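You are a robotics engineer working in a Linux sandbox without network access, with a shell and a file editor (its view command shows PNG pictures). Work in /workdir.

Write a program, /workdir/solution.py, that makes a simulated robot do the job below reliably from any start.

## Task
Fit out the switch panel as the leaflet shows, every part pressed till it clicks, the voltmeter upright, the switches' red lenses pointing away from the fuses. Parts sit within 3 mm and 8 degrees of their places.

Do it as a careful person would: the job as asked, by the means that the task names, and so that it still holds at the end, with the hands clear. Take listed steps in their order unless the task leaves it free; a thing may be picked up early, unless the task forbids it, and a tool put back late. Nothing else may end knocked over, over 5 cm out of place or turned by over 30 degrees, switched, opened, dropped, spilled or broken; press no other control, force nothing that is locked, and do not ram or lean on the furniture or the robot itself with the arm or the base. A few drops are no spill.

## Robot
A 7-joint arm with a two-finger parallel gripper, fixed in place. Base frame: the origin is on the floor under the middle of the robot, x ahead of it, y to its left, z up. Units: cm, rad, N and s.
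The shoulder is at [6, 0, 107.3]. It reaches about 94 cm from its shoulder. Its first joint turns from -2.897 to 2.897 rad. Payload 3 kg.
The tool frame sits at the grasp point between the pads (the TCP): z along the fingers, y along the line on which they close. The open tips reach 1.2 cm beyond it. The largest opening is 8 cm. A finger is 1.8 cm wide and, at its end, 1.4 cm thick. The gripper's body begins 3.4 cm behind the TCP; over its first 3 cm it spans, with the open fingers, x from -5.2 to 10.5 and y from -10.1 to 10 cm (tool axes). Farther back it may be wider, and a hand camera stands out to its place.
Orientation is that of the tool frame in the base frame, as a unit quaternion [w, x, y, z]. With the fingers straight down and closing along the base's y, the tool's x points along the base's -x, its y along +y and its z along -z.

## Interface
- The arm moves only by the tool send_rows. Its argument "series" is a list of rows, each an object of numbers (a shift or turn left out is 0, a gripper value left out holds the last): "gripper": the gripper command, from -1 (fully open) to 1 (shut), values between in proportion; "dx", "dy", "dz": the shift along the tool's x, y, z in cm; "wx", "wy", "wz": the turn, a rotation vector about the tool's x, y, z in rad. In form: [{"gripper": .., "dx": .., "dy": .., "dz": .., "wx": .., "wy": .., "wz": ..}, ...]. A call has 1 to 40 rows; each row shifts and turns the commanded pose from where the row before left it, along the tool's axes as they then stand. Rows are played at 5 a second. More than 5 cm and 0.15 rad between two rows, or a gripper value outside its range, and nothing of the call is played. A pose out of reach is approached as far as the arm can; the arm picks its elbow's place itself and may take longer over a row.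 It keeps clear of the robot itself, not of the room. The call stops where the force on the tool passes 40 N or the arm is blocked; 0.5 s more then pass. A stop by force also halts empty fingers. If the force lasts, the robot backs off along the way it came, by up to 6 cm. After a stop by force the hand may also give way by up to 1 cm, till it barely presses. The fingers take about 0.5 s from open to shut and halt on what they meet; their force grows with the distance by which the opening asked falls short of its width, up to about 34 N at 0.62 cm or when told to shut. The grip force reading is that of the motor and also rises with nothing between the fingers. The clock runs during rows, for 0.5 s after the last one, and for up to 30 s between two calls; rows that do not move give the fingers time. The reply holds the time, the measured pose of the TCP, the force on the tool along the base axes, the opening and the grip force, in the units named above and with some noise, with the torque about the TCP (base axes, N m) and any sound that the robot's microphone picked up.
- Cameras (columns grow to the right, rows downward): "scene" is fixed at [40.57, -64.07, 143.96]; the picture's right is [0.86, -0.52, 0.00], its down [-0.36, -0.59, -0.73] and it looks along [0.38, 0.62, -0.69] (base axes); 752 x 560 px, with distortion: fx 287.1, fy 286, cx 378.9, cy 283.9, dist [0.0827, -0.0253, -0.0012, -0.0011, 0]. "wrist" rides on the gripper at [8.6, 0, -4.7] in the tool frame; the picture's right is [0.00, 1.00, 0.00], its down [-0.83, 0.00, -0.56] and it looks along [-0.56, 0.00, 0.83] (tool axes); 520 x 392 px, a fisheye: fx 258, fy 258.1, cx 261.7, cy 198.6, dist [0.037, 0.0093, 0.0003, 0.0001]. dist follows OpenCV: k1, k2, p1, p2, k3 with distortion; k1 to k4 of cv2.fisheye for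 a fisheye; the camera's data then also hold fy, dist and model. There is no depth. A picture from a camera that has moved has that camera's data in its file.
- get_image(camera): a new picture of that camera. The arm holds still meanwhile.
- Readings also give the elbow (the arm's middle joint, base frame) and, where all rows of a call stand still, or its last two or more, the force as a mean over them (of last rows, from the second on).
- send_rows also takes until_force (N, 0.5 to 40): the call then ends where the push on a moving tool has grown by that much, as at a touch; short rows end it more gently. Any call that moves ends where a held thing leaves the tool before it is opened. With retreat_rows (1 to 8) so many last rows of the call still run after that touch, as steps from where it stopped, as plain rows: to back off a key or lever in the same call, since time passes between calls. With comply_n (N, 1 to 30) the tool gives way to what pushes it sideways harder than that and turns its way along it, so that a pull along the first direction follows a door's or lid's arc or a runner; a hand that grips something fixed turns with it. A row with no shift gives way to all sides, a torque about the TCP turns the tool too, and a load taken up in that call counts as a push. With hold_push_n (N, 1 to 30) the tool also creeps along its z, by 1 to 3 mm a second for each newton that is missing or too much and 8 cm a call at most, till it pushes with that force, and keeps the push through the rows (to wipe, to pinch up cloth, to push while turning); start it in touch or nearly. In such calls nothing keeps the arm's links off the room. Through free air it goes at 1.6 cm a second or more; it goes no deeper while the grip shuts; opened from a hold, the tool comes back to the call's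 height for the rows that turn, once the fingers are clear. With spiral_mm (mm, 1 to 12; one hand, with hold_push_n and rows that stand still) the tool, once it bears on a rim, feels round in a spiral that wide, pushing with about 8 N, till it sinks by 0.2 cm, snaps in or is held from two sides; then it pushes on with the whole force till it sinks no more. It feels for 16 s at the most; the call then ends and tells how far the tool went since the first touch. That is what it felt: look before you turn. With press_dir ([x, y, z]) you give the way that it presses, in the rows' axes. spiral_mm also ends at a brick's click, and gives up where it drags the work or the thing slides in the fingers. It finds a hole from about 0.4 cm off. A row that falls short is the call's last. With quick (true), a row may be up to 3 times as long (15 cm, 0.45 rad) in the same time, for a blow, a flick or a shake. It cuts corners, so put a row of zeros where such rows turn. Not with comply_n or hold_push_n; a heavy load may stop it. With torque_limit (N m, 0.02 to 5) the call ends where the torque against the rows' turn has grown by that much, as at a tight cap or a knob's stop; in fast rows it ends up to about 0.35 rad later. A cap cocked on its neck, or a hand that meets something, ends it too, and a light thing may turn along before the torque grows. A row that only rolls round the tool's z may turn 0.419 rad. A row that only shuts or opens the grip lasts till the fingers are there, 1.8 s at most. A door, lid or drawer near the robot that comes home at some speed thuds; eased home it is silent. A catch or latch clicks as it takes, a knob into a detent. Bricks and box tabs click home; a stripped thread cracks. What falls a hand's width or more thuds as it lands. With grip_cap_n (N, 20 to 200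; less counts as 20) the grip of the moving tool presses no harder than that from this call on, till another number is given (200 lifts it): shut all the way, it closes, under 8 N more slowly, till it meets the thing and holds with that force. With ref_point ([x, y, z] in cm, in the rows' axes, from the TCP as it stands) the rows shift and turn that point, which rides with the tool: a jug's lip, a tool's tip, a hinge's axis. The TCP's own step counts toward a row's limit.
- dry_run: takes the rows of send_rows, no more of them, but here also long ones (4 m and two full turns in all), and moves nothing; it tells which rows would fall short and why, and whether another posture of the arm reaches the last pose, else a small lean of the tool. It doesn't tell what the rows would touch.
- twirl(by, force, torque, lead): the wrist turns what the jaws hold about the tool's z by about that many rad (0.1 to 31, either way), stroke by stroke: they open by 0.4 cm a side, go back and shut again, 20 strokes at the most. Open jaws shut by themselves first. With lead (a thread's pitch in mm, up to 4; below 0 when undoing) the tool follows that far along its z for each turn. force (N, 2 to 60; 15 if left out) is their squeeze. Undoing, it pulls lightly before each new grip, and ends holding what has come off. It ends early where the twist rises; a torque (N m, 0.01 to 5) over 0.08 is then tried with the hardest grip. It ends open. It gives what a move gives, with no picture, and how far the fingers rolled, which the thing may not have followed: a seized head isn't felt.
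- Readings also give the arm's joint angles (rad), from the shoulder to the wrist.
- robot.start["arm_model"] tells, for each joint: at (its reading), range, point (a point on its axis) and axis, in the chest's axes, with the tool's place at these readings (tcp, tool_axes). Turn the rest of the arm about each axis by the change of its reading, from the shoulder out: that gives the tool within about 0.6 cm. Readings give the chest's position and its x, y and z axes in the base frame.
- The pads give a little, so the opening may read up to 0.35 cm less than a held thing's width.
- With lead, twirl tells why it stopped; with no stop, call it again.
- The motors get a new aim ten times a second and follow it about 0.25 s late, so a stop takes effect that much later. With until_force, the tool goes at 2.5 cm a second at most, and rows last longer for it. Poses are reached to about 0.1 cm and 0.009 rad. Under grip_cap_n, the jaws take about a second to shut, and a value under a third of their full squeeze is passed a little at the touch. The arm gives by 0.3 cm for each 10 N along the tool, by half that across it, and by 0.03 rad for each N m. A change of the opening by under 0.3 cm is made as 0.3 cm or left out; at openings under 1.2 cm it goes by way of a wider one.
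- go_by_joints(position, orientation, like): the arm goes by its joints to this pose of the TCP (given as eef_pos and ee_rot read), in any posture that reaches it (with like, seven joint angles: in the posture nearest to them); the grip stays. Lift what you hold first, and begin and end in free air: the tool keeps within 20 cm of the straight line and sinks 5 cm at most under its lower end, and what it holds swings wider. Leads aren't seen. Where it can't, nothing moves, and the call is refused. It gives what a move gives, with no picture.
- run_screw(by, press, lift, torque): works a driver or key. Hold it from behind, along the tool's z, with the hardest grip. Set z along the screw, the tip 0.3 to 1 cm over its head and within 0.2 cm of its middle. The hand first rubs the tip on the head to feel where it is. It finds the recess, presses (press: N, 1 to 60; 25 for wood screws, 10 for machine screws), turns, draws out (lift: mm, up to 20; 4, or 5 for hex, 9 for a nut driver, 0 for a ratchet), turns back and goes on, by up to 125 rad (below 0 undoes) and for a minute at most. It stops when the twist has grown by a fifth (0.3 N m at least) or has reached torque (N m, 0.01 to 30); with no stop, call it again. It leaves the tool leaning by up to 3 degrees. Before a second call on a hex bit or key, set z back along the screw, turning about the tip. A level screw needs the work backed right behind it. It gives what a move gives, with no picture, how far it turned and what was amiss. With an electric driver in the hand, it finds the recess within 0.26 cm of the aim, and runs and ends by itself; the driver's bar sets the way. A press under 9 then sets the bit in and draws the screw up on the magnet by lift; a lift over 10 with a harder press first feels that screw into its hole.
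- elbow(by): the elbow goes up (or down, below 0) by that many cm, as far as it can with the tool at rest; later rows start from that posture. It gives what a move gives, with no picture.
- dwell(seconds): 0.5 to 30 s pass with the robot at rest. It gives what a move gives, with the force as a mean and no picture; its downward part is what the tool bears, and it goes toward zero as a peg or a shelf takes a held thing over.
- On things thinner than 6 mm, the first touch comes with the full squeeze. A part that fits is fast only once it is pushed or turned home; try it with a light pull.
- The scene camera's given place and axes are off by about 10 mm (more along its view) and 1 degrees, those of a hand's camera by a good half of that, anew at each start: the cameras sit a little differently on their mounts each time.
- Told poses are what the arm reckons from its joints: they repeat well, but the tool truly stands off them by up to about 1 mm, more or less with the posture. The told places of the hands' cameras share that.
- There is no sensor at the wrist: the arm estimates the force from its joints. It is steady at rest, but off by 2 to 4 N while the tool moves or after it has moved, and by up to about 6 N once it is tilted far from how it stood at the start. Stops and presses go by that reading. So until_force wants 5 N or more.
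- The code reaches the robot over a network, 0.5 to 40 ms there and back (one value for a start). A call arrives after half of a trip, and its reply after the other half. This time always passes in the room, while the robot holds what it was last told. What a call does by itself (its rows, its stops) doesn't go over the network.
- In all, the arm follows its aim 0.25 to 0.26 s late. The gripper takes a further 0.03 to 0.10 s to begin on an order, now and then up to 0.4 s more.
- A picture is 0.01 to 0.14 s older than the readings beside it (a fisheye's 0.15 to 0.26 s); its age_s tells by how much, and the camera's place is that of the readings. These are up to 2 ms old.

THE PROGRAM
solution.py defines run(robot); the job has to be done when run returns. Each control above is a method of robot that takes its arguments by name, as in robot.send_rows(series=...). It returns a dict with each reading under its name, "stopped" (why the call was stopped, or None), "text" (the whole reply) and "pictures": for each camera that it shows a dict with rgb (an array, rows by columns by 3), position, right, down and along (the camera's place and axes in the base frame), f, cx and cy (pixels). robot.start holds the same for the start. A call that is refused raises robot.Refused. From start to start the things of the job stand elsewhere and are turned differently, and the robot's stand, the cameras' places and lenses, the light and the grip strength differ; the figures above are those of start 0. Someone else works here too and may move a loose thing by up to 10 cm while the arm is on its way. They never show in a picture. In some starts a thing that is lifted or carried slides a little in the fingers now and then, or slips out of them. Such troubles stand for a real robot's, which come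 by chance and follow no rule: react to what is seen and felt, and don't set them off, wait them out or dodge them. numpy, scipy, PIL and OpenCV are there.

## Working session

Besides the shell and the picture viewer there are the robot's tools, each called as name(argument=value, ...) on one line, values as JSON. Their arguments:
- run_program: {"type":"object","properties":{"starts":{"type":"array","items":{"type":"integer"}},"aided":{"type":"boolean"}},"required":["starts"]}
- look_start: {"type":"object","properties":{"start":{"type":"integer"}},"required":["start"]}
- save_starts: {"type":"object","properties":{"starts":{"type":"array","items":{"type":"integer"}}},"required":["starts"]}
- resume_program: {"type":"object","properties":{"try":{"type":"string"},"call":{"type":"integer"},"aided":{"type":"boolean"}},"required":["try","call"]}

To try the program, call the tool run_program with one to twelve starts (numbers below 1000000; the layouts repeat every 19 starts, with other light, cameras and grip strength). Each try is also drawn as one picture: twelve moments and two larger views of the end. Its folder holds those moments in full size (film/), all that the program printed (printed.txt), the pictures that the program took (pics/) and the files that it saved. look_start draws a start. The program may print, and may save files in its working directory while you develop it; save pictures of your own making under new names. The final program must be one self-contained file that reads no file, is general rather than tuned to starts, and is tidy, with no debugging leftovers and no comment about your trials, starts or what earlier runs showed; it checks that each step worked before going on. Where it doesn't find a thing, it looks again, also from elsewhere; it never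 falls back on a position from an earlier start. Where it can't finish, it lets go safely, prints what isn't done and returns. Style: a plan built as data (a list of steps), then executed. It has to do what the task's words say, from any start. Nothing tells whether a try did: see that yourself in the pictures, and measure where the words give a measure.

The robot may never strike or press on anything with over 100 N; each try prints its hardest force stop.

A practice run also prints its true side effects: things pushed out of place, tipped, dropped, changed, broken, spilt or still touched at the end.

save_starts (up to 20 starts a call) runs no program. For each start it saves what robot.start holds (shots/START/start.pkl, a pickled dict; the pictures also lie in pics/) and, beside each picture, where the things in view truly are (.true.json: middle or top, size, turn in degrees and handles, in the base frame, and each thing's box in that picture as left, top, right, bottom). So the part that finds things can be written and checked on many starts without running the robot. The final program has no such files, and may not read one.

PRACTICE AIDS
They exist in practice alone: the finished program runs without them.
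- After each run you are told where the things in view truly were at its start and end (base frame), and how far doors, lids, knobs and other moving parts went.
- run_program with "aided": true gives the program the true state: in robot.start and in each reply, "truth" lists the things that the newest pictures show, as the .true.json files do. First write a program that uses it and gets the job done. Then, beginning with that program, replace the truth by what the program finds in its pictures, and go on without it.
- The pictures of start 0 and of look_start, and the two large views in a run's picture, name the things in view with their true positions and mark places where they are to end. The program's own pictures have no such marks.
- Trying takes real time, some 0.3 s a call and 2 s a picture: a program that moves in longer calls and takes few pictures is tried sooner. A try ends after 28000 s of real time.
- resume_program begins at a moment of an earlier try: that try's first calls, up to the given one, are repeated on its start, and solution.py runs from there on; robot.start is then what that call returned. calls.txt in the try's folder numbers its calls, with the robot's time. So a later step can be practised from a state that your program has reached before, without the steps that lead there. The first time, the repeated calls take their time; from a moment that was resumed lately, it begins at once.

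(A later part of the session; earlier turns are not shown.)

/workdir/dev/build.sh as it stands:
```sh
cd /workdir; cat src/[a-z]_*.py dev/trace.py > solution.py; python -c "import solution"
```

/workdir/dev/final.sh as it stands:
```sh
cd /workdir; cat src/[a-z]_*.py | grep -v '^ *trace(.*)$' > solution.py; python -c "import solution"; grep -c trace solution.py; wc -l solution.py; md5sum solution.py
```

```bash
cd /workdir; cat src/e_arm.py; cat src/f_plan.py
```

```text
# ---------------------------------------------------------------- the arm

SHOULDER = np.array([6.0, 0.0, 107.3])
UPPER_ARM, FOREARM, WRIST = np.array([(8.25, 0, 31.6), (-8.25, 0, 38.4), (-8.8, 0, 20.7)])
JOINT_LOW = np.array([-2.86, -1.72, -2.86, 0.55, -2.86, -0.57, -3.64])
JOINT_HIGH = np.array([2.86, 1.72, 2.86, 3.03, 2.86, 3.12, 2.07])
LINK_RADIUS = 7.0
HUB = (0.0, -5.0, 15.0)
RISES = (0, 1.5, 3, 4.5, 6, 8, 10, 13, 17)


class Setback(Exception):
    """Something didn't go as planned; a fresh look and another try may mend it."""


@dataclass
class Posture:
    joints: np.ndarray
    spare: float
    links: np.ndarray


def winding(joints):
    """How far the wrist is wound about the tool's axis."""
    return joints[..., 6] + joints[..., 4] * np.cos(joints[..., 5])


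def posture_for(tool):
    """The posture, elbow up and wrist not turned over, that reaches a tool pose of the base frame with most to spare, or None."""
    roll = np.linspace(JOINT_LOW[6], JOINT_HIGH[6], 160)
    last = tool[:3, :3] @ spin(2, -roll)
    wrist = tool[:3, 3] - SHOULDER - last @ WRIST
    upper, fore = norm(UPPER_ARM), norm(FOREARM)
    with np.errstate(invalid="ignore"):
        bend = np.arccos((norm(wrist) ** 2 - upper ** 2 - fore ** 2) / (2 * upper * fore))
        bend += math.asin(UPPER_ARM[0] / upper) - math.asin(FOREARM[0] / fore)
        from_elbow = UPPER_ARM @ spin(1, bend) + FOREARM
        from_hand = np.einsum("nji,nj->ni", last, wrist)
        pitch = np.arccos(from_elbow[:, 2] / norm(from_hand[:, ::2])) * [[1], [-1]]
        pitch = wrap(pitch - np.arctan2(from_hand[:, 0], from_hand[:, 2]) - 1.3) + 1.3
        from_wrist = np.einsum("snij,nj->sni", spin(1, pitch), from_hand)
        twist = wrap(np.arctan2(from_elbow[:, 1], from_elbow[:, 0]) - np.arctan2(from_wrist[..., 1], from_wrist[..., 0]))
        first = last @ spin(1, -pitch) @ spin(2, -twist) @ spin(1, -bend)
        way = np.where(first[..., 2, 0] < 0, 1, -1)
        joints = np.stack(np.broadcast_arrays(
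            np.arctan2(way * first[..., 1, 2], way * first[..., 0, 2]), way * np.arccos(first[..., 2, 2]),
            np.arctan2(way * first[..., 2, 1], -way * first[..., 2, 0]), bend, twist, pitch, roll), -1)
        elbow = first @ UPPER_ARM
        out_of_line = unit(elbow - (elbow * unit(wrist)).sum(-1, keepdims=True) * unit(wrist))
        sway = np.arccos((out_of_line * unit(Z - unit(wrist)[:, 2:] * unit(wrist))).sum(-1).clip(-1, 1))
        spare = np.minimum(joints - JOINT_LOW, JOINT_HIGH - joints).min(-1)
        spare = np.minimum(spare, np.minimum(winding(joints) - JOINT_LOW[6], JOINT_HIGH[6] - winding(joints)) + 0.3)
        usable = (spare > 0) & (sway < 0.7) & (abs(twist) < 1.75)
        merit = np.where(usable, np.minimum(spare, 0.5) - 0.4 * sway - 0.03 * abs(twist), -9)
    best = np.unravel_index(merit.argmax(), merit.shape)
    if merit[best] == -9:
        return None
    links = SHOULDER + np.linspace(elbow[best], wrist[best[1]], 5)
    return Posture(joints[best], spare[best] - 0.4 * sway[best], links)


class Room:
    """What the hand has to keep clear of."""

    def __init__(self, solids):
        self.shape = Shape(*solids, spacing=0.7)
        self.points = np.r_[self.shape.points, self.shape.corners]

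    def gap_to(self, shape, at):
        near = self.points[norm(self.points - carry(at, shape.middle)) < shape.radius + 3]
        gap = self.shape.gap(carry(at, np.r_[shape.points, shape.corners])).min()
        return min(gap, shape.gap(carry(inverse(at), near)).min()) if len(near) else gap

    def clearance(self, tool, opening):
        """The hand's distance from everything; its body counts as nearer than it is."""
        return min(self.gap_to(finger_shape(round(opening, 1)), tool), self.gap_to(HAND_BODY, tool) - 0.3)


def headroom(tool, floor=0.0):
    """How far the hand can sink till its fingers meet a floor or its body nears the bench."""
    return min(carry(tool, finger_shape(0).corners)[:, 2].min() - floor, carry(tool, HAND_BODY.corners)[:, 2].min() - 0.25)


def row(shift, turn):
    return dict(zip(("dx", "dy", "dz", "wx", "wy", "wz"), np.r_[shift, turn].tolist()))


def between(*marks):
    """Tool poses in small steps along marks of x, y, z, yaw, lean and roll."""
    marks = np.array(marks)
    counts = np.maximum(norm(np.diff(marks[:, :3], axis=0)) / 3.9, norm(np.diff(marks[:, 3:], axis=0)) / 0.125)
    steps = (np.linspace(a, b, math.ceil(count - 0.1), endpoint=False) for a, b, count in zip(marks, marks[1:], counts))
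    return [pose(step[:3], tool_axes(*step[3:])) for step in itertools.chain(*steps, marks[-1:])]


def crossings(start, goal, turn, free):
    """Paths from over one pose to over another that turn by this much and are free all along: direct ones first."""
    def lowest_free(way):
        return next((path for path in (between(*way(rise * np.eye(6)[2])) for rise in RISES) if all(map(free, path))), None)

    first, last = (np.r_[end[:3, 3], attitude(end)] for end in (start, goal))
    last[3] = first[3] + turn
    level = [np.r_[end[:2], max(first[2], last[2]), end[3:]] for end in (first, last)]
    upright = [end * (1, 1, 1, 1, 0, 0) for end in level]
    if abs(turn) < 1 or norm(first[4:]) + norm(last[4:]) < 0.5:
        yield lowest_free(lambda rise: level + rise)
    yield lowest_free(lambda rise: [level[0], *upright, level[1]] + rise)
    hubs = [np.r_[HUB, end[3], 0, 0] for end in (first, last)]
    out, back = (lowest_free(lambda rise: (end + rise, hub)) for end, hub in zip((first, last), hubs))
    yield out and back and out + between(*hubs)[1:-1] + back[::-1]


class Arm:
    """The robot, moved and read in the bench frame."""

    def __init__(self, robot):
        self.robot = robot
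        self.frame, self.clicks, self.out_of_reach = np.eye(4), 0, []
        self.read(robot.start)

    def read(self, reply):
        w, x, y, z = reply["ee_rot"]
        self.measured = pose(reply["eef_pos"], Rotation.from_quat((x, y, z, w)).as_matrix())
        self.opening, self.joints = reply["width"], np.array(reply["joint angles"])
        self.force = np.array(reply["contact_force"]) @ self.frame[:3, :3]
        self.stopped = reply["stopped"]
        self.clicks += any(sound in str(reply.get("heard")) for sound in ("snap", "click"))

    @property
    def tool(self):
        return inverse(self.frame) @ self.measured

    def spare(self, tool, room):
        """How far the joints stay from their limits at a pose; negative where the arm can't take it."""
        posture = posture_for(self.frame @ tool)
        if posture is None or any(norm((tool - other)[:3, 3]) < 7 and norm(turn_between(tool, other)) < 0.12
                                  for other in self.out_of_reach):
            return -1.0
        links = carry(inverse(self.frame), posture.links)
        return posture.spare if min(links[:, 2].min(), room.shape.gap(links).min()) > LINK_RADIUS else -1.0

    def follow(self, poses, pace=4.0, rest=0, **limits):
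        """Go through the poses in straight lines; False where the robot stopped on the way."""
        rows, here = [], self.tool
        for there in poses:
            shift, turn = there[:3, 3] - here[:3, 3], turn_between(here, there)
            count = math.ceil(max(norm(shift) / pace, norm(turn) / 0.14) - 1e-6)
            for done in range(count):
                axes = here[:3, :3] @ Rotation.from_rotvec(turn * done / count).as_matrix()
                rows.append(row(shift @ axes / count, turn / count))
            here = there
        rows += [{"dz": 0.0}] * rest
        for first in range(0, len(rows), 40):
            self.read(self.robot.send_rows(series=rows[first:first + 40], **limits))
            if self.stopped:
                return False
        return True

    def shift(self, by, **how):
        return self.follow([shifted(self.tool, by)], **how)

    def error(self, goal):
        """The distance to a pose, a turn counting as at 6 cm from the tool's centre."""
        return max(norm(goal[:3, 3] - self.tool[:3, 3]), 6 * norm(turn_between(self.tool, goal)))

    def settle(self, goal, within):
        for _ in range(4):
            if self.error(goal) < within or not self.follow([goal]):
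                break
        if self.error(goal) > within + 0.3:
            if not self.stopped:
                self.out_of_reach.append(goal)
            raise Setback("the arm fell short of its goal")

    def reaches(self, path):
        """Whether the arm, from its present posture, can follow these poses."""
        marks = [self.tool, *path[:-2:3], *path[-2:]]
        rows = [row((b - a)[:3, 3] @ a[:3, :3], turn_between(a, b)) for a, b in zip(marks, marks[1:])]
        return not self.robot.dry_run(series=rows).get("would fall short")

    def can_go_on(self, goal):
        """Whether the arm can go straight on to a pose; one that it can't is left out of later plans."""
        reached = self.reaches([goal])
        if not reached:
            self.out_of_reach.append(goal)
        return reached

    def route(self, goal, room, load=None):
        """Poses up, across and down to the goal that keep the hand and its load (shape, pose in the hand) clear."""
        def free(tool):
            gaps = [room.clearance(tool, self.opening), headroom(tool)]
            if load:
                # A long load may swing between the pads.
                shape, at = load[0], tool @ load[1]
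                gap = min(room.gap_to(shape, at), carry(at, shape.corners)[:, 2].min())
                gaps += [gap / max(0.7, 0.5 * shape.radius)]
            return min(gaps) > 1.0

        here, posture = self.tool, posture_for(self.frame @ goal)
        bearings = [heading((self.frame @ end)[:3, 3] - SHOULDER) for end in (here, goal)]
        likely = wrap(bearings[1] - bearings[0]) - (winding(posture.joints) - winding(self.joints) if posture else 0)
        turn = likely + wrap(attitude(goal)[0] - attitude(here)[0] - likely)
        for by in (turn, turn - math.copysign(2 * math.pi, turn)):
            for path in crossings(here, goal, by, free):
                if path and self.reaches([*path, goal]):
                    return [*path, goal]
        self.out_of_reach.append(goal)
        return None

    def travel(self, goal, room, load=None, within=0.3):
        """Go to a pose; False, without having moved, where no way leads there."""
        path = self.route(goal, room, load)
        if path is None:
            return False
        if not self.follow(path):
            raise Setback(f"the arm was stopped on its way ({self.stopped})")
        self.settle(goal, within)
        return True

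    def lower(self, height, pace=0.3):
        """Sink to a height or till the hand bears on something; True where it does."""
        for attempt in range(5):
            before = self.tool[2, 3]
            if self.shift((height - before) * Z, pace=pace, until_force=6):
                return False
            if attempt and before - self.tool[2, 3] < 0.12:
                break
        return True

    def descend(self, goal, within):
        """Come straight down to a pose, ready to stop at a touch; False where something is in the way."""
        self.settle(shifted(goal, (self.tool[2, 3] - goal[2, 3]) * Z), 0.3)
        if self.lower(goal[2, 3], pace=0.5) and self.tool[2, 3] > goal[2, 3] + 0.2:
            return False
        self.settle(goal, within)
        return True

    def feel_in(self, force):
        """Sink, and let what the hand holds feel for its opening in a small spiral."""
        self.read(self.robot.send_rows(series=[{"dz": 0.0}] * 3, hold_push_n=force, spiral_mm=6,
                                       press_dir=(-self.tool[2, :3]).tolist()))

    def push(self, force):
        """Press down step by step, till something clicks or with this force; a leaning hand would give way backward."""
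        clicks, down = self.clicks, self.tool[:3, 2] * (0.25, 0.25, 0) - Z
        for _ in range(14):
            if self.clicks > clicks or self.force[2] > force:
                break
            self.shift(np.clip((force + 1 - self.force[2]) / 25, 0.1, 0.3) * down, pace=0.4, rest=2)

    def ease_off(self):
        """Take the push off without pulling at what is held."""
        for _ in range(3):
            if self.force[2] > 5:
                self.shift((self.force[2] - 2) / 30 * Z, pace=0.4, rest=2)

    def rise(self, height):
        """Take the push off and go straight up to a height."""
        self.ease_off()
        goal = shifted(self.tool, (height - self.tool[2, 3]) * Z)
        self.follow([goal], pace=0.5)
        self.settle(goal, 0.3)

    def set_fingers(self, opening):
        if abs(opening - self.opening) > 0.1:
            self.read(self.robot.send_rows(series=[{"gripper": float(np.clip(1 - opening / 4, -1, 1))}] * 3))

    def picture(self, camera):
        self.follow([], rest=2)
        return View(self.robot.get_image(camera=camera)["pictures"][camera])


# ---------------------------------------------------------------- planning how to move a part

LEANS = np.array([0, 10, -10, 20, -20, 30, -30, 35, 40, -40, -45, -50, -55]) * DEG
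PAD = level_grid((-0.85, -0.55), (0.85, 1.15), 0, 0.1).reshape(-1, 3)[:, (0, 2, 1)]
PLAY, WIDE_OPEN = 0.9, 8.0


@dataclass
class Move:
    """One pick and place, or one slide."""
    grip: Grip          # None for a slide under the fingertips
    hold: np.ndarray    # the tool's pose in the part's frame
    goal: np.ndarray    # the part's pose at the end
    final: bool         # whether the goal is the part's seat
    opening: float
    merit: float
    sure: bool = True   # whether the part will stay as the goal has it


class Planner:
    """Finds the next move of a part: into its seat, or else to a free place from which it gets there."""

    def __init__(self, arm, room, part):
        self.arm, self.room, self.part = arm, room, part
        self.own = Room(part.shape.solids)
        self.eases, self.hovers, self.seatings, self.known_holds = {}, {}, {}, {}

    def ease(self, tool, opening):
        """How much room and reach the hand has at a pose, from 0 to 2; far below where it has too little."""
        key = tool.round(2).tobytes(), opening
        if key not in self.eases:
            gap = self.room.clearance(tool, opening)
            spare = self.arm.spare(tool, self.room) if gap > 0.12 else -1
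            self.eases[key] = min(gap, 1) + 2.5 * min(spare, 0.4) if spare > 0.1 else -math.inf
        return self.eases[key]

    def hover(self, tool, source):
        """A pose over this one from which the camera sees the part between the open fingers, or None."""
        key, top = tool.round(2).tobytes(), self.part.highest(source)
        if key not in self.hovers:
            tools = (shifted(tool, rise * Z) for rise in (4.5, 6, 8, 10))
            high = (above for above in tools if headroom(above) > 4.4 and headroom(above, top) > 0.5)
            self.hovers[key] = next((above for above in high if self.arm.spare(above, self.room) > 0.05
                                     and self.room.clearance(above, WIDE_OPEN) > 1.1), None)
        return self.hovers[key]

    def holds(self, grip, source, goal, final):
        """The ways to hold the part that keep the hand off the floor at both poses, with their merits."""
        key = grip, final, *np.round([*source[2, :3], *goal[2, :3]], 3)
        if key not in self.known_holds:
            self.known_holds[key] = list(self.work_out_holds(grip, source, goal, final))
        return self.known_holds[key]

    def work_out_holds(self, grip, source, goal, final):
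        part, across = self.part, source[:3, :3] @ grip.across
        if max(abs(across[2]), abs(goal[2, :3] @ grip.across)) > 0.2 or final and norm(grip.centre[:2]) > 1:
            return
        floors = part.lowest(source), FASCIA_TOP + 0.1 if final else part.lowest(goal)
        faces = np.array([1, -1]) * (0 if grip.rough else grip.width / 2 - 0.15)
        for side, lean in itertools.product((-math.pi / 2, math.pi / 2), LEANS):
            hold = inverse(source) @ pose(carry(source, grip.centre), tool_axes(heading(across) + side, lean))
            last_lean = attitude(goal @ hold)[1]
            if not -58 * DEG < last_lean < 46 * DEG or final and abs(last_lean) > part.slant + DEG:
                continue
            for at, floor in zip((source, goal), floors):
                hold = inverse(at) @ shifted(at @ hold, max(0.13 - headroom(at @ hold, floor), 0) * Z)
            for rise in (0, 0.5, 0.9):
                raised = shifted(hold, rise * source[2, :3])
                bite = min((part.shape.gap(carry(raised, PAD + face * Y)) < 0).sum() for face in faces) / 100
                if bite < (0.3 if rise else 0.08):
                    break
                if self.own.clearance(raised, grip.width + PLAY) > 0.03:
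                    yield 2 * min(bite, 0.4) - grip.flaw - 1.5 * rise - lean ** 2 - last_lean ** 2, raised

    def transfer(self, source, goals, final=False, grips=None):
        """The best move from one pose to any of the goals, or None."""
        best = None
        options = [(*hold, grip, goal) for goal in goals for grip in grips or self.part.grips
                   for hold in self.holds(grip, source, goal, final)]
        for merit, hold, grip, goal in sorted(options, key=lambda option: -option[0]):
            if best and merit + 4 < best.merit + 0.1:
                break
            ease, opening = max((self.ease(source @ hold, grip.width + play) - flaw, grip.width + play)
                                for play, flaw in ((1.4, 0), (PLAY, 0.3), (0.5, 1.0)))
            least = best.merit if best else -math.inf
            if merit + ease + 2 > least:
                merit += ease + self.ease(goal @ hold, grip.width + PLAY)
                if (merit > least and self.room.clearance(source @ hold, grip.width * 0.6) > 0.1
                        and self.hover(source @ hold, source) is not None):
                    best = Move(grip, hold, goal, final, opening, merit)
        return best

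    def seating(self, source):
        part, key = self.part, source.tobytes()
        if key not in self.seatings:
            goals = part.alike(shifted(part.seat, part.short * Z))[::max(1, part.symmetry // 4)]
            self.seatings[key] = self.transfer(source, goals, True)
        return self.seatings[key]

    def free_places(self):
        """A few roomy places on the bench within easy reach, the best first."""
        grid = level_grid((-28, -16), (28, 16), 0.2, 1.0).reshape(-1, 3)
        free = self.room.shape.gap(grid) - self.part.shape.radius
        far = norm(grid - carry(inverse(self.arm.frame), SHOULDER))
        airy = np.minimum(self.room.shape.gap(grid + 12 * Z), self.room.shape.gap(grid + 25 * Z))
        merit = (free.clip(None, 6) + 0.4 * airy.clip(None, 12)
                 - 0.08 * norm(grid - self.part.middle) - 0.2 * (abs(far - 64) - 6).clip(0))
        places = []
        for index in np.argsort(-merit):
            if len(places) < 6 and free[index] > 1 and all(norm(grid[index] - place) > 7 for place in places):
                places.append(grid[index])
        return places

    def staging(self, source, more):
        """The best move to a free place from which the part reaches its seat with so many more stops."""
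        for place, rest in itertools.product(self.free_places[:2 if more else None], self.part.rests):
            moves = [self.transfer(source, [self.part.resting(rest, *place[:2], yaw)]) for yaw in np.arange(8) * math.pi / 4]
            moves = [move for move in moves if move and (more or self.seating(move.goal))]
            if moves and not more:
                return max(moves, key=lambda move: move.merit + self.seating(move.goal).merit)
            for move in sorted(moves, key=lambda move: -move.merit)[:3]:
                if self.staging(move.goal, more - 1):
                    return move
        return None

    def toppling(self, source):
        """A move that lets go of the part while it is tilted, so that it falls toward the way that it usually lies."""
        part, options = self.part, []
        ups = np.array([at[2, :3] for rest in part.rests[:part.usual] for at in part.alike(part.resting(rest))])
        for grip, angle in itertools.product(part.grips, np.array([50, -50, 70, -70, 90, -90]) * DEG):
            tilted = source[:3, :3] @ Rotation.from_rotvec(angle * grip.across).as_matrix()
            nearness = (ups @ tilted[2]).max()
            if abs(source[2, :3] @ grip.across) < 0.2 and nearness > (ups @ source[2, :3]).max() + 0.4:
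                options.append((min(nearness, 0.7) - 0.1 * abs(angle), grip, tilted))
        for (_, grip, tilted), place in itertools.product(sorted(options, key=lambda option: -option[0]), self.free_places[:3]):
            goals = [part.touching(spin(2, yaw) @ tilted, *place[:2]) for yaw in np.arange(4) * math.pi / 2]
            if move := self.transfer(source, goals, grips=[grip]):
                return replace(move, sure=False)
        return None

    def freeing(self, source):
        """A move out of a tight place, with the fingers at any angle to the part and off its middle."""
        part, grips = self.part, []
        middle = carry(source, part.shape.middle)
        rise = 1.0 if part.clear else 0.0   # lower down, a pad could slip into the hollow cover
        for angle, offset in itertools.product(np.arange(12) * math.pi / 12, np.array([0, 0.35, -0.35]) * part.shape.radius):
            axes = spin(2, angle)
            x, y, _ = ((carry(source, part.shape.points) - middle) @ axes).T
            lane = x[abs(y - offset) < 1.0]
            if len(lane) and np.ptp(lane) < 6.5:
                centre = carry(inverse(source), middle + axes @ ((lane.min() + lane.max()) / 2, offset, rise))
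                flaw = np.ptp(lane) / 2 + 3 * abs(offset) / part.shape.radius
                grips.append(Grip(axes[:, 0] @ source[:3, :3], np.ptp(lane), centre, flaw, rough=True))
        if not self.transfer(source, [source], grips=grips):
            return None
        for place in self.free_places:
            goals = [shifted(turned_about(source, middle, spin(2, turn)), (*(place - middle)[:2], -part.lowest(source)))
                     for turn in (0, math.pi / 2, -math.pi / 2)]
            if move := self.transfer(source, goals, grips=grips):
                return replace(move, sure=False)
        return None

    def sliding(self, source):
        """A slide, with the shut fingertips on top of the part, to where there is room to take it."""
        part, middle = self.part, carry(source, self.part.shape.middle)
        touch, tools = np.r_[middle[:2], part.highest(source)], []
        sideways = unit(np.cross(middle - carry(inverse(self.arm.frame), SHOULDER), Z))
        tilts = np.array([(0, 0), (24, 0), (24, 12), (24, -12)]) * DEG
        for (tilt, roll), yaw in itertools.product(tilts, np.arange(24) * math.pi / 12):
            axes = Rotation.from_rotvec(tilt * sideways + roll * np.cross(Z, sideways)).as_matrix() @ tool_axes(yaw)
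            tips = finger_shape(0).corners @ axes.T
            tip = np.r_[tips[tips[:, 2] < tips[:, 2].min() + 0.2, :2].mean(0), tips[:, 2].min()]
            for offset in (0 * X, 0.6 * X, -0.6 * X, 0.6 * Y, -0.6 * Y):
                tool = pose(touch + offset - tip, axes)
                if headroom(tool) > min(touch[2], 1) - 0.01:
                    tools.append((self.ease(tool, 0) - 0.5 * norm(offset) - tilt, tool))
        tools = [tool for merit, tool in sorted(tools, key=lambda option: -option[0]) if merit > -math.inf]
        tools = list(itertools.islice((tool for tool in tools if self.hover(tool, source) is not None), 8))
        tight = min(self.room.gap_to(part.shape, shifted(source, 0.35 * Z)), 0.2) - 0.1
        ways = [distance * spin(2, angle) @ X for distance in (4, 7, 10) for angle in np.arange(12) * math.pi / 6]
        for way in sorted(ways, key=lambda way: 0.2 * norm(way) - min(self.room.shape.gap((middle + 0.7 * way)[None])[0], 6)):
            steps, goal = np.linspace(0, way, round(norm(way)) + 1), shifted(source, way)
            if goal[1, 3] > -17 and all(self.room.gap_to(part.shape, shifted(source, step + 0.35 * Z)) > tight for step in steps):
                tool = next((tool for tool in tools if all(self.ease(shifted(tool, step), 0) > 0 for step in steps)), None)
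                if tool is not None and self.transfer(goal, [goal]):
                    return Move(None, inverse(source) @ tool, goal, False, 0.0, 0.0, sure=False)
        return None

    def next_move(self):
        source = self.part.pose
        if move := self.seating(source):
            return move
        if self.transfer(source, [source]):
            move = self.staging(source, 0) or self.staging(source, 1) or self.toppling(source)
        return move or self.freeing(source) or self.sliding(source)
```

```bash
cd /workdir; cat src/b_models.py; cat dev/resume.py dev/trace.py dev/tr.sh dev/builddrop.sh dev/drop.py; ls runs | tail -20
```

```text
# ---------------------------------------------------------------- the kit

BENCH_HEIGHT, BENCH_FRONT, BENCH_SEAM = 74.0, -21.8, 33.4
FASCIA = (21.0, 11.5)
FASCIA_TOP, BLOCK_TOP = 4.3, 5.1
BLOCK = (3.2, -3.4, 11.2, 2.2)
COLUMNS = (-0.8, 3.2, 7.2)
METER_HOLE, CHARGER_HOLE, ROCKER_ROW = (-6.4, 2.7), (-6.4, -2.5), 2.4

CRADLE = Shape(box(23.5, 14.0, 0, 4.05, "wood"), box(26.8, 15.0, 0, 0.3, "wood"),
               box(*FASCIA, 4.05, FASCIA_TOP - 0.002, "wood"))
FACE = Shape(box(FASCIA[0] + 0.08, FASCIA[1] + 0.08, FASCIA_TOP - 0.002, FASCIA_TOP - 0.001, "navy"),
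             box(4.58, 2.7, FASCIA_TOP - 0.001, FASCIA_TOP, "wood", *METER_HOLE),
             drum(2.92, FASCIA_TOP - 0.001, FASCIA_TOP, "wood", *CHARGER_HOLE),
             *(box(2.19, 3.8, FASCIA_TOP - 0.001, FASCIA_TOP, "wood", x, ROCKER_ROW) for x in COLUMNS),
             box(*BLOCK[2:], FASCIA_TOP, BLOCK_TOP, "grey", *BLOCK[:2]), spacing=0.45)
LEAFLET = Shape(prism([(0, 0), (15, 26.5), (19.5, 0)], -21, 21, "white", axis=0), spacing=2.0)
RACK = Shape(box(14.0, 3.1, 0, 1.2, "wood", -8.6, -13.5))

# Space that the hand keeps out of: the neighbouring work places, the extraction pipe and the wall.
KEEP_OUT = (box(16, 4.8, 0, 3.2, "hand", -41, -11), box(2.4, 6.6, 0, 10.2, "hand", -35.5, -13.3),
            drum(3.8, 0, 5.3, "hand", -42), box(16, 18, 0, 6, "hand", -54, 2),
            prism([(12, 0), (27, 26.5), (32, 0)], -82, -39, "hand", axis=0),
            box(6, 15, 0, 2.5, "hand", 41.5, 3), box(20, 21, 0, 10.5, "hand", 53, 3), box(20, 24, 0, 27, "hand", 62, 27),
            drum(13, 20, 70, "hand", 32.3, 33), box(16.5, 17, 27, 32.5, "hand", 32.3, 33), box(9, 6, 28, 31, "hand", 32.3, 23),
            box(80, 2, 0, 40, "hand", 0, 41))


@dataclass(eq=False)
class Grip:
    """Two opposite faces of a part that the pads can take."""
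    across: np.ndarray
    width: float
    centre: np.ndarray      # where the tool's centre is best put
    flaw: float = 0.0
    rough: bool = False     # the part may turn as the fingers close


def round_grips(width, height, flaw=0.0):
    return [Grip(spin(2, angle * DEG) @ X, width, height * Z, flaw) for angle in range(0, 180, 15)]


@dataclass(eq=False)
class Part:
    """A part of the kit. Its frame has the origin under its middle, and z up when it is fitted."""
    name: str
    shape: Shape
    marks: tuple            # the paints that tell it from the other parts
    seat: np.ndarray        # its pose in the panel
    entry: float            # how far above its seat it meets the rim that guides it
    grips: list
    press: tuple            # to press it home: the fingers' opening, the hand's heading, the fingertips' height
    rests: tuple            # the ways it can lie, as (axis, degrees) from upright; the usual ones first
    usual: int = 1
    symmetry: int = 1       # how many turns about z look and fit alike
    slant: float = 0.0      # how far the hand may lean while it fits the part
    short: float = 0.0      # how far above its seat the hand has to let go of it
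    covers: tuple = ()      # the parts that it may knock on its way in
    pose: np.ndarray = None
    clicked: bool = False
    jammed: bool = False
    tried: bool = False     # whether it has been over the panel since the parts that it covers were last felt

    def touching(self, rotation, x, y, floor=0.0):
        """Its pose when it touches a floor, turned that way and with its middle over x, y."""
        middle, lowest = rotation @ self.shape.middle, (self.shape.corners @ rotation[2]).min()
        return pose((x - middle[0], y - middle[1], floor - lowest), rotation)

    def resting(self, rest, x=0.0, y=0.0, yaw=0.0, floor=0.0):
        return self.touching(spin(2, yaw) @ spin(rest[0], rest[1] * DEG), x, y, floor)

    def alike(self, at):
        return [at @ flat_pose(0, 0, 0, 2 * math.pi * turn / self.symmetry) for turn in range(self.symmetry)]

    def lowest(self, at):
        return carry(at, self.shape.corners)[:, 2].min()

    def highest(self, at):
        return carry(at, self.shape.corners)[:, 2].max()

    def rolled(self, angle):
        """Its pose if it lies where it is, but rolled about its x axis."""
        return self.touching(self.pose[:3, :3] @ spin(0, angle), *self.middle[:2], self.lowest(self.pose))

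    def faint(self, floor):
        """Whether it shows only as an outline there, as a clear part does on the pale bench."""
        return self.clear and floor < FASCIA_TOP / 2

    @property
    def clear(self):
        return "clear" in self.marks

    @property
    def middle(self):
        return carry(self.pose, self.shape.middle)

    @property
    def stands_in_seat(self):
        return any(norm((at - self.seat)[:2, 3]) < 0.6 and at[2, 3] < self.seat[2, 3] + self.entry - 0.2
                   and norm(turn_between(at, self.seat)) < 0.35 for at in self.alike(self.pose))


UPRIGHT, UPSIDE_DOWN = (0, 0), (0, 180)


def voltmeter():
    shape = Shape(box(4.48, 2.58, 0, 2.0, "black"), box(4.88, 2.96, 2.0, 2.78, "black"),
                  box(4.0, 1.9, 2.78, 2.79, "display", y=0.21), box(0.28, 0.28, 2.78, 2.79, "red", 1.82, -1.1))
    return Part("voltmeter", shape, ("display",), flat_pose(*METER_HOLE, FASCIA_TOP - 2.0), entry=2.0,
                grips=[Grip(X, 4.88, 2.4 * Z), Grip(Y, 2.96, 2.4 * Z, 0.3), Grip(Z, 2.78, 1.4 * Z, 0.5)],
                press=(4.0, 90 * DEG, 2.78), rests=(UPRIGHT, (0, 82.4), (0, -82.4), (1, 83), (1, -83), UPSIDE_DOWN))


def charger():
    shape = Shape(drum(2.86, 0, 2.45, "grey"), drum(3.68, 2.45, 3.41, "grey"),
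                  *(box(1.38, 0.62, 3.41, 3.42, "port", y=y) for y in (-0.5, 0.5)))
    return Part("charger", shape, ("port", "grey"), flat_pose(*CHARGER_HOLE, FASCIA_TOP - 2.5), entry=2.5,
                grips=round_grips(3.68, 2.9) + [Grip(Z, 3.41, 1.7 * Z, 0.5)], press=(1.6, 90 * DEG, 3.41),
                rests=(UPRIGHT, (0, 79.8), (1, 79.8), UPSIDE_DOWN), symmetry=2)


def rocker(colour, column):
    shape = Shape(box(2.08, 3.68, 0.04, 2.45, "black"), box(2.36, 4.34, 2.45, 3.22, colour),
                  prism([(-1.78, 3.22), (1.78, 3.22), (1.78, 3.75), (-1.78, 3.48)], -0.9, 0.9, colour, axis=0),
                  prism([(0, 3.22), (1.78, 3.22), (1.78, 3.98), (0, 3.59)], -0.9, 0.9, colour, axis=0),
                  prism([(0.95, 3.7), (1.55, 3.7), (1.55, 3.96), (0.95, 3.83)], -0.55, 0.55, "red", axis=0))
    return Part(f"{colour} switch", shape, (colour,), flat_pose(COLUMNS[column], ROCKER_ROW, FASCIA_TOP - 2.4), entry=2.4,
                grips=[Grip(Y, 4.34, 2.7 * Z), Grip(X, 2.36, 2.7 * Z, 1.0), Grip(Z, 3.7, 1.9 * Z, 1.0)],
                press=(3.8, 0, 3.22), rests=((1, 85.1), (1, -85.1), UPRIGHT, (0, 80.3), (0, -80.3), (0, 171)), usual=3)


def fuse(colour, column):
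    shape = Shape(box(1.8, 0.46, 0.66, 1.7, colour), box(1.88, 0.54, 1.7, 1.92, colour),
                  *(box(0.53, 0.07, 0, 0.66, "metal", x) for x in (-0.46, 0.46)), spacing=0.2)
    return Part(f"{colour} fuse", shape, (colour,), flat_pose(COLUMNS[column], BLOCK[1], BLOCK_TOP - 0.68), entry=0.68,
                grips=[Grip(X, 1.82, 1.85 * Z), Grip(Y, 0.5, 1.3 * Z), Grip(Z, 1.92, 0.96 * Z, 0.7, rough=True)],
                press=(2.2, 0, 1.0), rests=((0, 87.3), (1, 87.3), UPSIDE_DOWN), symmetry=2, slant=43 * DEG, short=0.4)


def dust_cap():
    shape = Shape(drum(4.42, 0, 1.1, "black"), drum(2.1, 1.1, 2.1, "black"))
    return Part("dust cap", shape, ("black",), flat_pose(*CHARGER_HOLE, FASCIA_TOP + 0.08), entry=0.85,
                grips=round_grips(2.1, 2.55) + round_grips(4.42, 0.55, 1.0), press=(0.0, 90 * DEG, 2.1),
                rests=(UPRIGHT, (0, 90), UPSIDE_DOWN, (0, 143.5)), symmetry=24)


def cover(fuses):
    grips = [Grip(Y, 2.72, 2.3 * Z), *(Grip(Y, 2.72, x * X + 1.5 * Z, 1.0) for x in (-4.8, 4.8)),
             *(Grip(Z, 2.48, np.array([x, y, 1.24]), 1.0) for x in (-5.1, 5.1) for y in (-0.5, 0.5))]
    return Part("fuse cover", Shape(box(11.7, 2.72, 0, 2.48, "clear")), ("clear",), flat_pose(*BLOCK[:2], FASCIA_TOP),
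                entry=0.8, grips=grips, press=(0.0, 90 * DEG, 2.48), rests=(UPRIGHT, (1, 90), (1, -90)), symmetry=2,
                covers=tuple(fuses))


# ---------------------------------------------------------------- the hand

FINGERTIP = 1.2


@functools.cache
def finger_shape(opening):
    outlines = ([(0, 1.2), (1.4, 1.2), (1.4, -0.6), (0, -0.6)], [(0.2, -0.6), (1.4, -0.6), (3.0, -3.4), (0.2, -3.4)])
    return Shape(*(prism((np.array(outline) + (opening / 2, 0)) * (side, 1), -half, half, "hand", axis=0)
                   for outline, half in zip(outlines, (0.9, 1.05)) for side in (-1, 1)), spacing=0.6)


HAND_BODY = Shape(prism([(-3.4, -2), (-3.4, 2), (-6, 3.2), (-10, 3.2), (-10, -3.2), (-6, -3.2)], -10.2, 10.2, "hand", 1),
                  prism([(-4.5, -5.2), (-4.5, 0), (-10, 0), (-10, -5.2)], -4, 4, "hand", 1),
                  prism([(-4.5, 7), (-4.5, 8.9), (-6, 10.5), (-9, 10.5), (-12, 3), (-7, 3)], -2.2, 2.2, "hand", 1),
                  drum(10.5, -30, -10, "hand"), spacing=1.5)
# usage: resume.py RUN 'first part' [drop seed]  -> solution.py that goes on from that part; prints the call to resume at
import sys,glob,pickle,re,subprocess
d=glob.glob('/workdir/runs/%s*'%sys.argv[1])[0]; first=sys.argv[2]; call=0
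for line in open(d+'/trace.txt'):
    if line.startswith('> approach '+first): break
    m=re.match(r'   (\d+) ',line)
    if m: call=int(m.group(1))
log=pickle.load(open(d+'/log.pkl','rb')); e=[x for x in log if x['call']<=call][-1]
code=''.join(open(f).read() for f in sorted(glob.glob('/workdir/src/[a-z]_*.py')))
code+='''

def _restore(job):
    job.arm.frame,job.offset,job.leaflet=np.array(%r),np.array(%r),np.array(%r)
    poses=%r; names=[p.name for p in job.parts]
    for k,p in enumerate(job.parts):
        p.clicked=k<names.index(%r); p.pose=p.seat if p.clicked else np.array(poses[p.name])
Job.locate_panel=_restore
Job.survey=lambda job:None
'''%(e['frame'].tolist(),e['offset'].tolist(),e['leaflet'].tolist(),{k:v.tolist() for k,v in e['poses'].items()},first)
code+=open('/workdir/dev/trace.py').read()
if len(sys.argv)>3: code+=open('/workdir/dev/drop.py').read()+"\n_D['rng']=np.random.default_rng(%s)\n"%sys.argv[3]+''.join(x+'\n' for x in sys.argv[4:])
code+='''
_run2=run
class _R2:
    def __init__(s,r): s.r=r; s.start={**r.dwell(seconds=0.5),"pictures":r.get_image(camera="wrist")["pictures"]}
    def __getattr__(s,n): return getattr(s.r,n)
def run(robot): _run2(_R2(robot))
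'''
open('/workdir/solution.py','w').write(code); subprocess.run('cd /workdir; python -c "import solution"',shell=True); print(d.split('/')[-1],call)


# ---- dev tracing
import pickle, time as _time
TRUE_NAME={'voltmeter':'voltmeter','charger':'charger','yellow switch':'yellow rocker','green switch':'green rocker','white switch':'white rocker','orange fuse':'orange blade','red fuse':'red blade','blue fuse':'blue blade','dust cap':'dust cap','fuse cover':'fuse cover'}
np.set_printoptions(precision=2,suppress=True,linewidth=200)
_T={'truth':[],'n':0,'pics':[]}
def _w(*a):
    with open('trace.txt','a') as f: print(*a,file=f)
def _true(part):
    for t in _T['truth'] or []:
        if TRUE_NAME[part.name] in t['name']:
            F=_T['job'].arm.frame
            return carry(inverse(F),t['centre']),t['yaw']-heading(F[:2,0])/DEG,t['tilt']
def _cmp(part,at):
    t=_true(part); m=carry(at,part.shape.middle)
    return f"{m} yaw {heading(at[:2,0])/DEG:.1f}"+(f" true-est {t[0]-m} tyaw {t[1]:.0f} tilt {t[2]}" if t else "")
def trace(tag,*a):
    out=[];part=None
    for x in a:
        if isinstance(x,Part): part=x; out.append(x.name)
        elif isinstance(x,np.ndarray) and x.shape==(4,4): out.append('\n      '+_cmp(part,x))
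        elif isinstance(x,Sighting): out.append(f"\n      [sup {x.support:.1f} col {x.colour:.2f} edge {x.edges:.2f} exp {x.exposed:.2f}] "+_cmp(part,x.pose))
        elif isinstance(x,float): out.append(f"{x:.2f}")
        else: out.append(str(x))
    _w('#',tag,*out)
class _Robot:
    def __init__(s,r): s.r=r; s.start=r.start; s.Refused=r.Refused
    def __getattr__(s,name):
        def call(**k):
            o=getattr(s.r,name)(**k); _T['n']+=1; job=_T.get('job')
            if o.get('truth'): _T['truth']=o['truth']
            if name=='get_image':
                _T['truth']=o.get('truth')
                _T['pics'].append(dict(call=_T['n'],camera=k['camera'],measured=job.arm.measured,opening=job.arm.opening,frame=job.arm.frame,offset=job.offset,leaflet=job.leaflet,truth=o.get('truth'),poses={p.name:p.pose for p in job.parts},held=job.held and (job.held[0].name,job.held[1].hold)))
                pickle.dump(_T['pics'],open('log.pkl','wb')); _w(f"   {_T['n']} picture {len(_T['pics'])}")
            elif name=='dry_run':
                if o.get('would fall short'): _w('#',_T['n'],'dry',o['would fall short'][:120])
            else:
                F=job.arm.frame
                _w(f"   {_T['n']} t{o['time']:.0f} r{len(k.get('series',[]))} {carry(inverse(F),o['eef_pos'])} F{(np.array(o['contact_force'])@F[:3,:3]).round(1)} w{o['width']:.2f}",o.get('heard') or '',(o['stopped'] or '')[:70])
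            return o
        return call
def _wrap(cls,name,after=None):
    f=getattr(cls,name)
    def g(s,*a,**k):
        if not after: _w('>',name,*[x.name for x in a if isinstance(x,Part)])
        r=f(s,*a,**k)
        if after: after(s,r,*a)
        return r
    setattr(cls,name,g)
for _n in ('find','approach','pick','bring','put_down','insert','press_home','recover','survey','slide'):
    if hasattr(Job,_n): _wrap(Job,_n)
_wrap(Job,'__init__',lambda s,r,*a:_T.update(job=s))
_wrap(Job,'spot',lambda s,r,v,p,*a:trace('spot',p,r))
_wrap(Job,'search_in',lambda s,r,v,p,*a:trace('search',p,p.pose if r else None))
_wrap(Planner,'next_move',lambda s,m:trace('plan',s.part,m and f"{'final' if m.final else 'stage'} w{m.grip and m.grip.width} o{m.opening:.2f} rough {m.grip and m.grip.rough} merit {m.merit:.1f} pick {(np.array(attitude(s.part.pose@m.hold))/DEG).round()} place {(np.array(attitude(m.goal@m.hold))/DEG).round()} at {m.goal[:3,3]} hold {m.hold[:3,3]}"))
_run=run
def run(robot):
    t=_time.process_time(); _run(_Robot(robot)); job=_T['job']
    print('unfitted',[p.name for p in job.parts if not p.clicked],'calls',_T['n'],'cpu %.0f'%(_time.process_time()-t))

_print=print
def print(*a,**k):
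    _print(*a,**k)
    if 'file' not in k: _w('!',*a)
# usage: tr.sh RUN 'from-pattern' N [all]
f=$(ls -d /workdir/runs/$1*|head -1)/trace.txt
if [ -n "$4" ]; then awk -v p="$2" '$0~p{f=1} f' $f | head -$3 | cut -c1-165
else awk -v p="$2" '$0~p{f=1} f' $f | grep -v '^   [0-9]' | grep -v '^> \(pick\|bring\|put_\|press\|insert\)' | awk '/^# (spot|search|hold)/{printf "%s",$0; next} {print}' | sed 's/  */ /g' | head -$3 | cut -c1-175; fi
cd /workdir; cat src/[a-z]_*.py dev/trace.py dev/drop.py > solution.py; python -c "import solution"


# ---- dev: deliberate drops
_D={'rng':None,'count':{}}
_bring=Job.bring
def _dropping(s,part,move):
    import inspect as _i
    if _D['rng'] is None: _D['rng']=np.random.default_rng(int(abs(s.mount[:3,:].sum()*1e6+s.arm.frame[0,3]*1e3))%100000)
    rng=_D['rng']
    if _i.stack()[1].function=='recover' or _D['count'].get(part.name,0)>=LIMIT or rng.random()>(0.9 if move.final else 0.3/LIMIT) or part.name in SPARED: return _bring(s,part,move)
    _D['count'][part.name]=_D['count'].get(part.name,0)+1
    hover = shifted(move.goal @ move.hold, (max(part.entry, 2.1) + 1.2 if move.final else 1.8) * Z)
    path=s.arm.route(hover,s.room(part),(part.shape,inverse(move.hold)))
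    if path is None: return _bring(s,part,move)
    k=rng.integers(1,len(path)+1); s.arm.follow(path[:k]); _w('! DROP',part.name,k,len(path),s.arm.tool[:3,3])
    s.arm.set_fingers(8); s.arm.set_fingers(0)
    raise Setback('deliberate drop')
Job.bring=_dropping
_attempt=attempt
def attempt(job,step,arguments):
    global ATTEMPTS
    ATTEMPTS=4+LIMIT
    if not _attempt(job,step,arguments):
        print('GAVE UP',[a.name for a in arguments])
    return True
SPARED=(); LIMIT=1
053_start20007
053_start20008
054_start19002
055_start20006
055_start20007
056_start20000
056_start20001
056_start20002
056_start20003
056_start20004
056_start20005
056_start20006
056_start20007
056_start20008
056_start20009
056_start20010
056_start20011
057_start20007
058_start20007
059_start20007
```

```bash
cd /workdir; tail -30 solution.py; cat dev/sub.py; cat /tmp/c.py | head -40
```

```text
_wrap(Job,'__init__',lambda s,r,*a:_T.update(job=s))
_wrap(Job,'spot',lambda s,r,v,p,*a:trace('spot',p,r))
_wrap(Job,'search_in',lambda s,r,v,p,*a:trace('search',p,p.pose if r else None))
_wrap(Planner,'next_move',lambda s,m:trace('plan',s.part,m and f"{'final' if m.final else 'stage'} w{m.grip and m.grip.width} o{m.opening:.2f} rough {m.grip and m.grip.rough} merit {m.merit:.1f} pick {(np.array(attitude(s.part.pose@m.hold))/DEG).round()} place {(np.array(attitude(m.goal@m.hold))/DEG).round()} at {m.goal[:3,3]} hold {m.hold[:3,3]}"))
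_run=run
def run(robot):
    t=_time.process_time(); _run(_Robot(robot)); job=_T['job']
    print('unfitted',[p.name for p in job.parts if not p.clicked],'calls',_T['n'],'cpu %.0f'%(_time.process_time()-t))

_print=print
def print(*a,**k):
    _print(*a,**k)
    if 'file' not in k: _w('!',*a)

_run2=run
class _R2:
    def __init__(s,r): s.r=r; s.start={**r.dwell(seconds=0.5),"pictures":r.get_image(camera="wrist")["pictures"]}
    def __getattr__(s,n): return getattr(s.r,n)
def run(robot): _run2(_R2(robot))

_ex=Job.examine; _errs=[1.0,-1.0,0.55]
def _examine(s,part,view):
    r=_ex(s,part,view)
    if part.clear and r and _errs: part.pose=part.pose@pose(_errs.pop(0)*X)
    return r
_pick=Job.pick
def _pk(s,part,move):
    if part.clear and _errs: e=_errs.pop(0); part.pose=part.pose@pose(e*X); print('error',e)
    return _pick(s,part,move)
Job.pick=_pk
def sub(f,a,b):
    f='/workdir/src/'+f if '/' not in f else f
    s=open(f).read(); assert s.count(a)==1,(f,a,s.count(a)); open(f,'w').write(s.replace(a,b))
def cut(f,a,b,new):
    """replace from a (inclusive) to b (exclusive)"""
    f='/workdir/src/'+f if '/' not in f else f
    s=open(f).read(); assert s.count(a)==1,(f,a,s.count(a)); i=s.index(a); j=s.index(b,i+1) if b else len(s); open(f,'w').write(s[:i]+new+s[j:])
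import ast,collections,re
src=open('/workdir/solution.py').read(); t=ast.parse(src)
loads=collections.Counter()
for n in ast.walk(t):
    if isinstance(n,ast.Name) and isinstance(n.ctx,ast.Load): loads[n.id]+=1
    if isinstance(n,ast.Attribute) and isinstance(n.ctx,ast.Load): loads[n.attr]+=1
for n in ast.walk(t):
    if isinstance(n,(ast.FunctionDef,ast.ClassDef)) and not loads[n.name] and not n.name.startswith('__'): print('unused def',n.name)
    if isinstance(n,(ast.Import,ast.ImportFrom)):
        for a in n.names:
            if not loads[a.asname or a.name]: print('unused import',a.name)
    if isinstance(n,ast.Attribute) and isinstance(n.ctx,ast.Store) and not loads[n.attr]: print('unused attr',n.attr)
    if isinstance(n,ast.FunctionDef):
        used={m.id for m in ast.walk(n) if isinstance(m,ast.Name) and isinstance(m.ctx,ast.Load)}
        for m in ast.walk(n):
            if isinstance(m,ast.Name) and isinstance(m.ctx,ast.Store) and m.id not in used and m.id!='_': print('unused var',n.name,m.id)
        for a in n.args.args:
            if a.arg not in used and a.arg!='self': print('unused arg',n.name,a.arg)
for n in t.body:
    if isinstance(n,ast.Assign):
        for m in ast.walk(n):
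            if isinstance(m,ast.Name) and isinstance(m.ctx,ast.Store) and not loads[m.id]: print('unused const',m.id)
import builtins
defined={n.id for n in ast.walk(t) if isinstance(n,ast.Name) and isinstance(n.ctx,ast.Store)}|{n.name for n in ast.walk(t) if isinstance(n,(ast.FunctionDef,ast.ClassDef,ast.ExceptHandler))}|{n.arg for n in ast.walk(t) if isinstance(n,ast.arg)}|{a.asname or a.name for n in ast.walk(t) if isinstance(n,(ast.Import,ast.ImportFrom)) for a in n.names}|set(dir(builtins))
print('undefined',{n.id for n in ast.walk(t) if isinstance(n,ast.Name)}-defined)
L=src.split('\n'); print(sum(len(l)>130 for l in L),sum(len(l)>120 for l in L),max(map(len,L)))
print([l.strip()[:90] for l in L if re.search(r'truth|start \d|trial|debug|open\(',l)])
```

```bash
cd /workdir; sh dev/final.sh; python /tmp/c.py; cp solution.py dev/final_v3.py; rm -rf dev/src_v3; cp -r src dev/src_v3; sh dev/build.sh
```

```text
0
1725 solution.py
32952ea851d625260abb1f8283bfb808  solution.py
unused def run
undefined set()
0 34 130
[]
```

run_program(starts=[20007,20004], aided=true)

```text
start 20007: the program ran to its end; ended at 806 s after 573 calls; force stops 0; side effects: none; picture: runs/060_start20007/film.png
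truly, at the start (base frame, cm): battery voltmeter middle [59.3, 11.9, 75.4], turned 42.0 degrees; round charger middle [82.1, -19.3, 75.7], turned 61.0 degrees; yellow rocker switch middle [55.4, -27.6, 75.2], turned 167.0 degrees; green rocker switch middle [73.7, -24.6, 75.2], turned -94.0 degrees; white rocker switch middle [73.5, -35.3, 75.2], turned -147.0 degrees; orange blade fuse middle [86.4, -27.3, 74.3], turned -141.0 degrees; red blade fuse middle [68.2, 16.6, 74.3], turned 170.0 degrees; blue blade fuse middle [68.2, -25.1, 74.3], turned 25.0 degrees; clear fuse cover middle [57.2, -14.4, 75.2], turned -46.0 degrees; black dust cap middle [84.1, -9.1, 75.0], turned 6.0 degrees; swivel spout middle [58.7, 27.5, 79.3], turned -90.0 degrees; switch panel fascia middle [72.0, -8.0, 78.2], turned -90.0 degrees
truly, at the end (base frame, cm): battery voltmeter middle [74.7, -1.7, 77.7], turned -90.0 degrees; yellow rocker switch middle [74.4, -7.3, 77.9], turned -90.0 degrees; green rocker switch middle [74.4, -11.3, 77.9], turned -90.0 degrees; white rocker switch middle [74.4, -15.3, 77.9], turned -90.0 degrees; orange blade fuse middle [68.6, -7.3, 79.5], turned -90.0 degrees; red blade fuse middle [68.6, -11.3, 79.5], turned -91.0 degrees; blue blade fuse middle [68.6, -15.2, 79.5], turned -90.0 degrees; clear fuse cover middle [68.6, -11.3, 79.6], turned -90.0 degrees; black dust cap middle [69.5, -1.7, 79.4], turned 12.0 degrees; switch panel fascia middle [72.0, -8.1, 78.2], turned -90.0 degrees; leaflet middle [101.5, -12.9, 87.3], turned -92.0 degrees; swivel spout middle [58.7, 27.5, 79.3], turned -90.0 degrees; walnut wedge middle [70.7, -47.5, 75.1], turned 0.0 degrees; walnut wedge middle [79.7, -47.5, 75.1], turned 0.0 degrees
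Setback: the arm was stopped on its way (stopped in row 12: the held thing left the tool; the commanded pose is now the measured one).
The panel is fitted out.
unfitted [] calls 573 cpu 82

start 20004: the program ran to its end; ended at 905 s after 617 calls; force stops 0; side effects: none; picture: runs/060_start20004/film.png
truly, at the start (base frame, cm): battery voltmeter middle [29.0, 45.3, 75.4], turned -59.0 degrees; round charger middle [34.1, 64.8, 75.7], turned -126.0 degrees; yellow rocker switch middle [54.0, 20.5, 75.2], turned 6.0 degrees; green rocker switch middle [60.1, 34.1, 75.2], turned -166.0 degrees; white rocker switch middle [71.9, 53.2, 75.2], turned -13.0 degrees; orange blade fuse middle [19.1, 50.4, 74.3], turned 124.0 degrees; red blade fuse middle [32.9, 28.7, 74.3], turned 56.0 degrees; blue blade fuse middle [26.6, 56.3, 74.3], turned 32.0 degrees; clear fuse cover middle [41.2, 29.9, 75.2], turned 134.0 degrees; black dust cap middle [22.7, 72.1, 75.0], turned -92.0 degrees; walnut wedge middle [69.4, 16.4, 75.1], turned 45.0 degrees; black divider middle [76.7, 15.2, 77.6], turned 45.0 degrees
truly, at the end (base frame, cm): battery voltmeter middle [39.8, 51.6, 77.7], turned -45.0 degrees; yellow rocker switch middle [43.5, 47.5, 77.9], turned -45.0 degrees; green rocker switch middle [46.4, 44.6, 77.9], turned -45.0 degrees; white rocker switch middle [49.2, 41.8, 77.9], turned -45.0 degrees; orange blade fuse middle [39.4, 43.4, 79.5], turned -45.0 degrees; red blade fuse middle [42.2, 40.6, 79.4], turned -45.0 degrees; blue blade fuse middle [45.1, 37.7, 79.4], turned -45.0 degrees; clear fuse cover middle [42.3, 40.5, 79.6], turned 135.0 degrees; black dust cap middle [36.1, 48.0, 79.4], turned -92.0 degrees; switch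 panel fascia middle [42.4, 45.2, 78.2], turned -45.0 degrees; leaflet middle [52.3, 72.1, 87.3], turned -50.0 degrees; swivel spout middle [7.9, 61.0, 79.3], turned -45.0 degrees; walnut wedge middle [69.4, 16.4, 75.1], turned 45.0 degrees; walnut wedge middle [75.8, 22.8, 75.1], turned 45.0 degrees
The panel is fitted out.
unfitted [] calls 617 cpu 124
```

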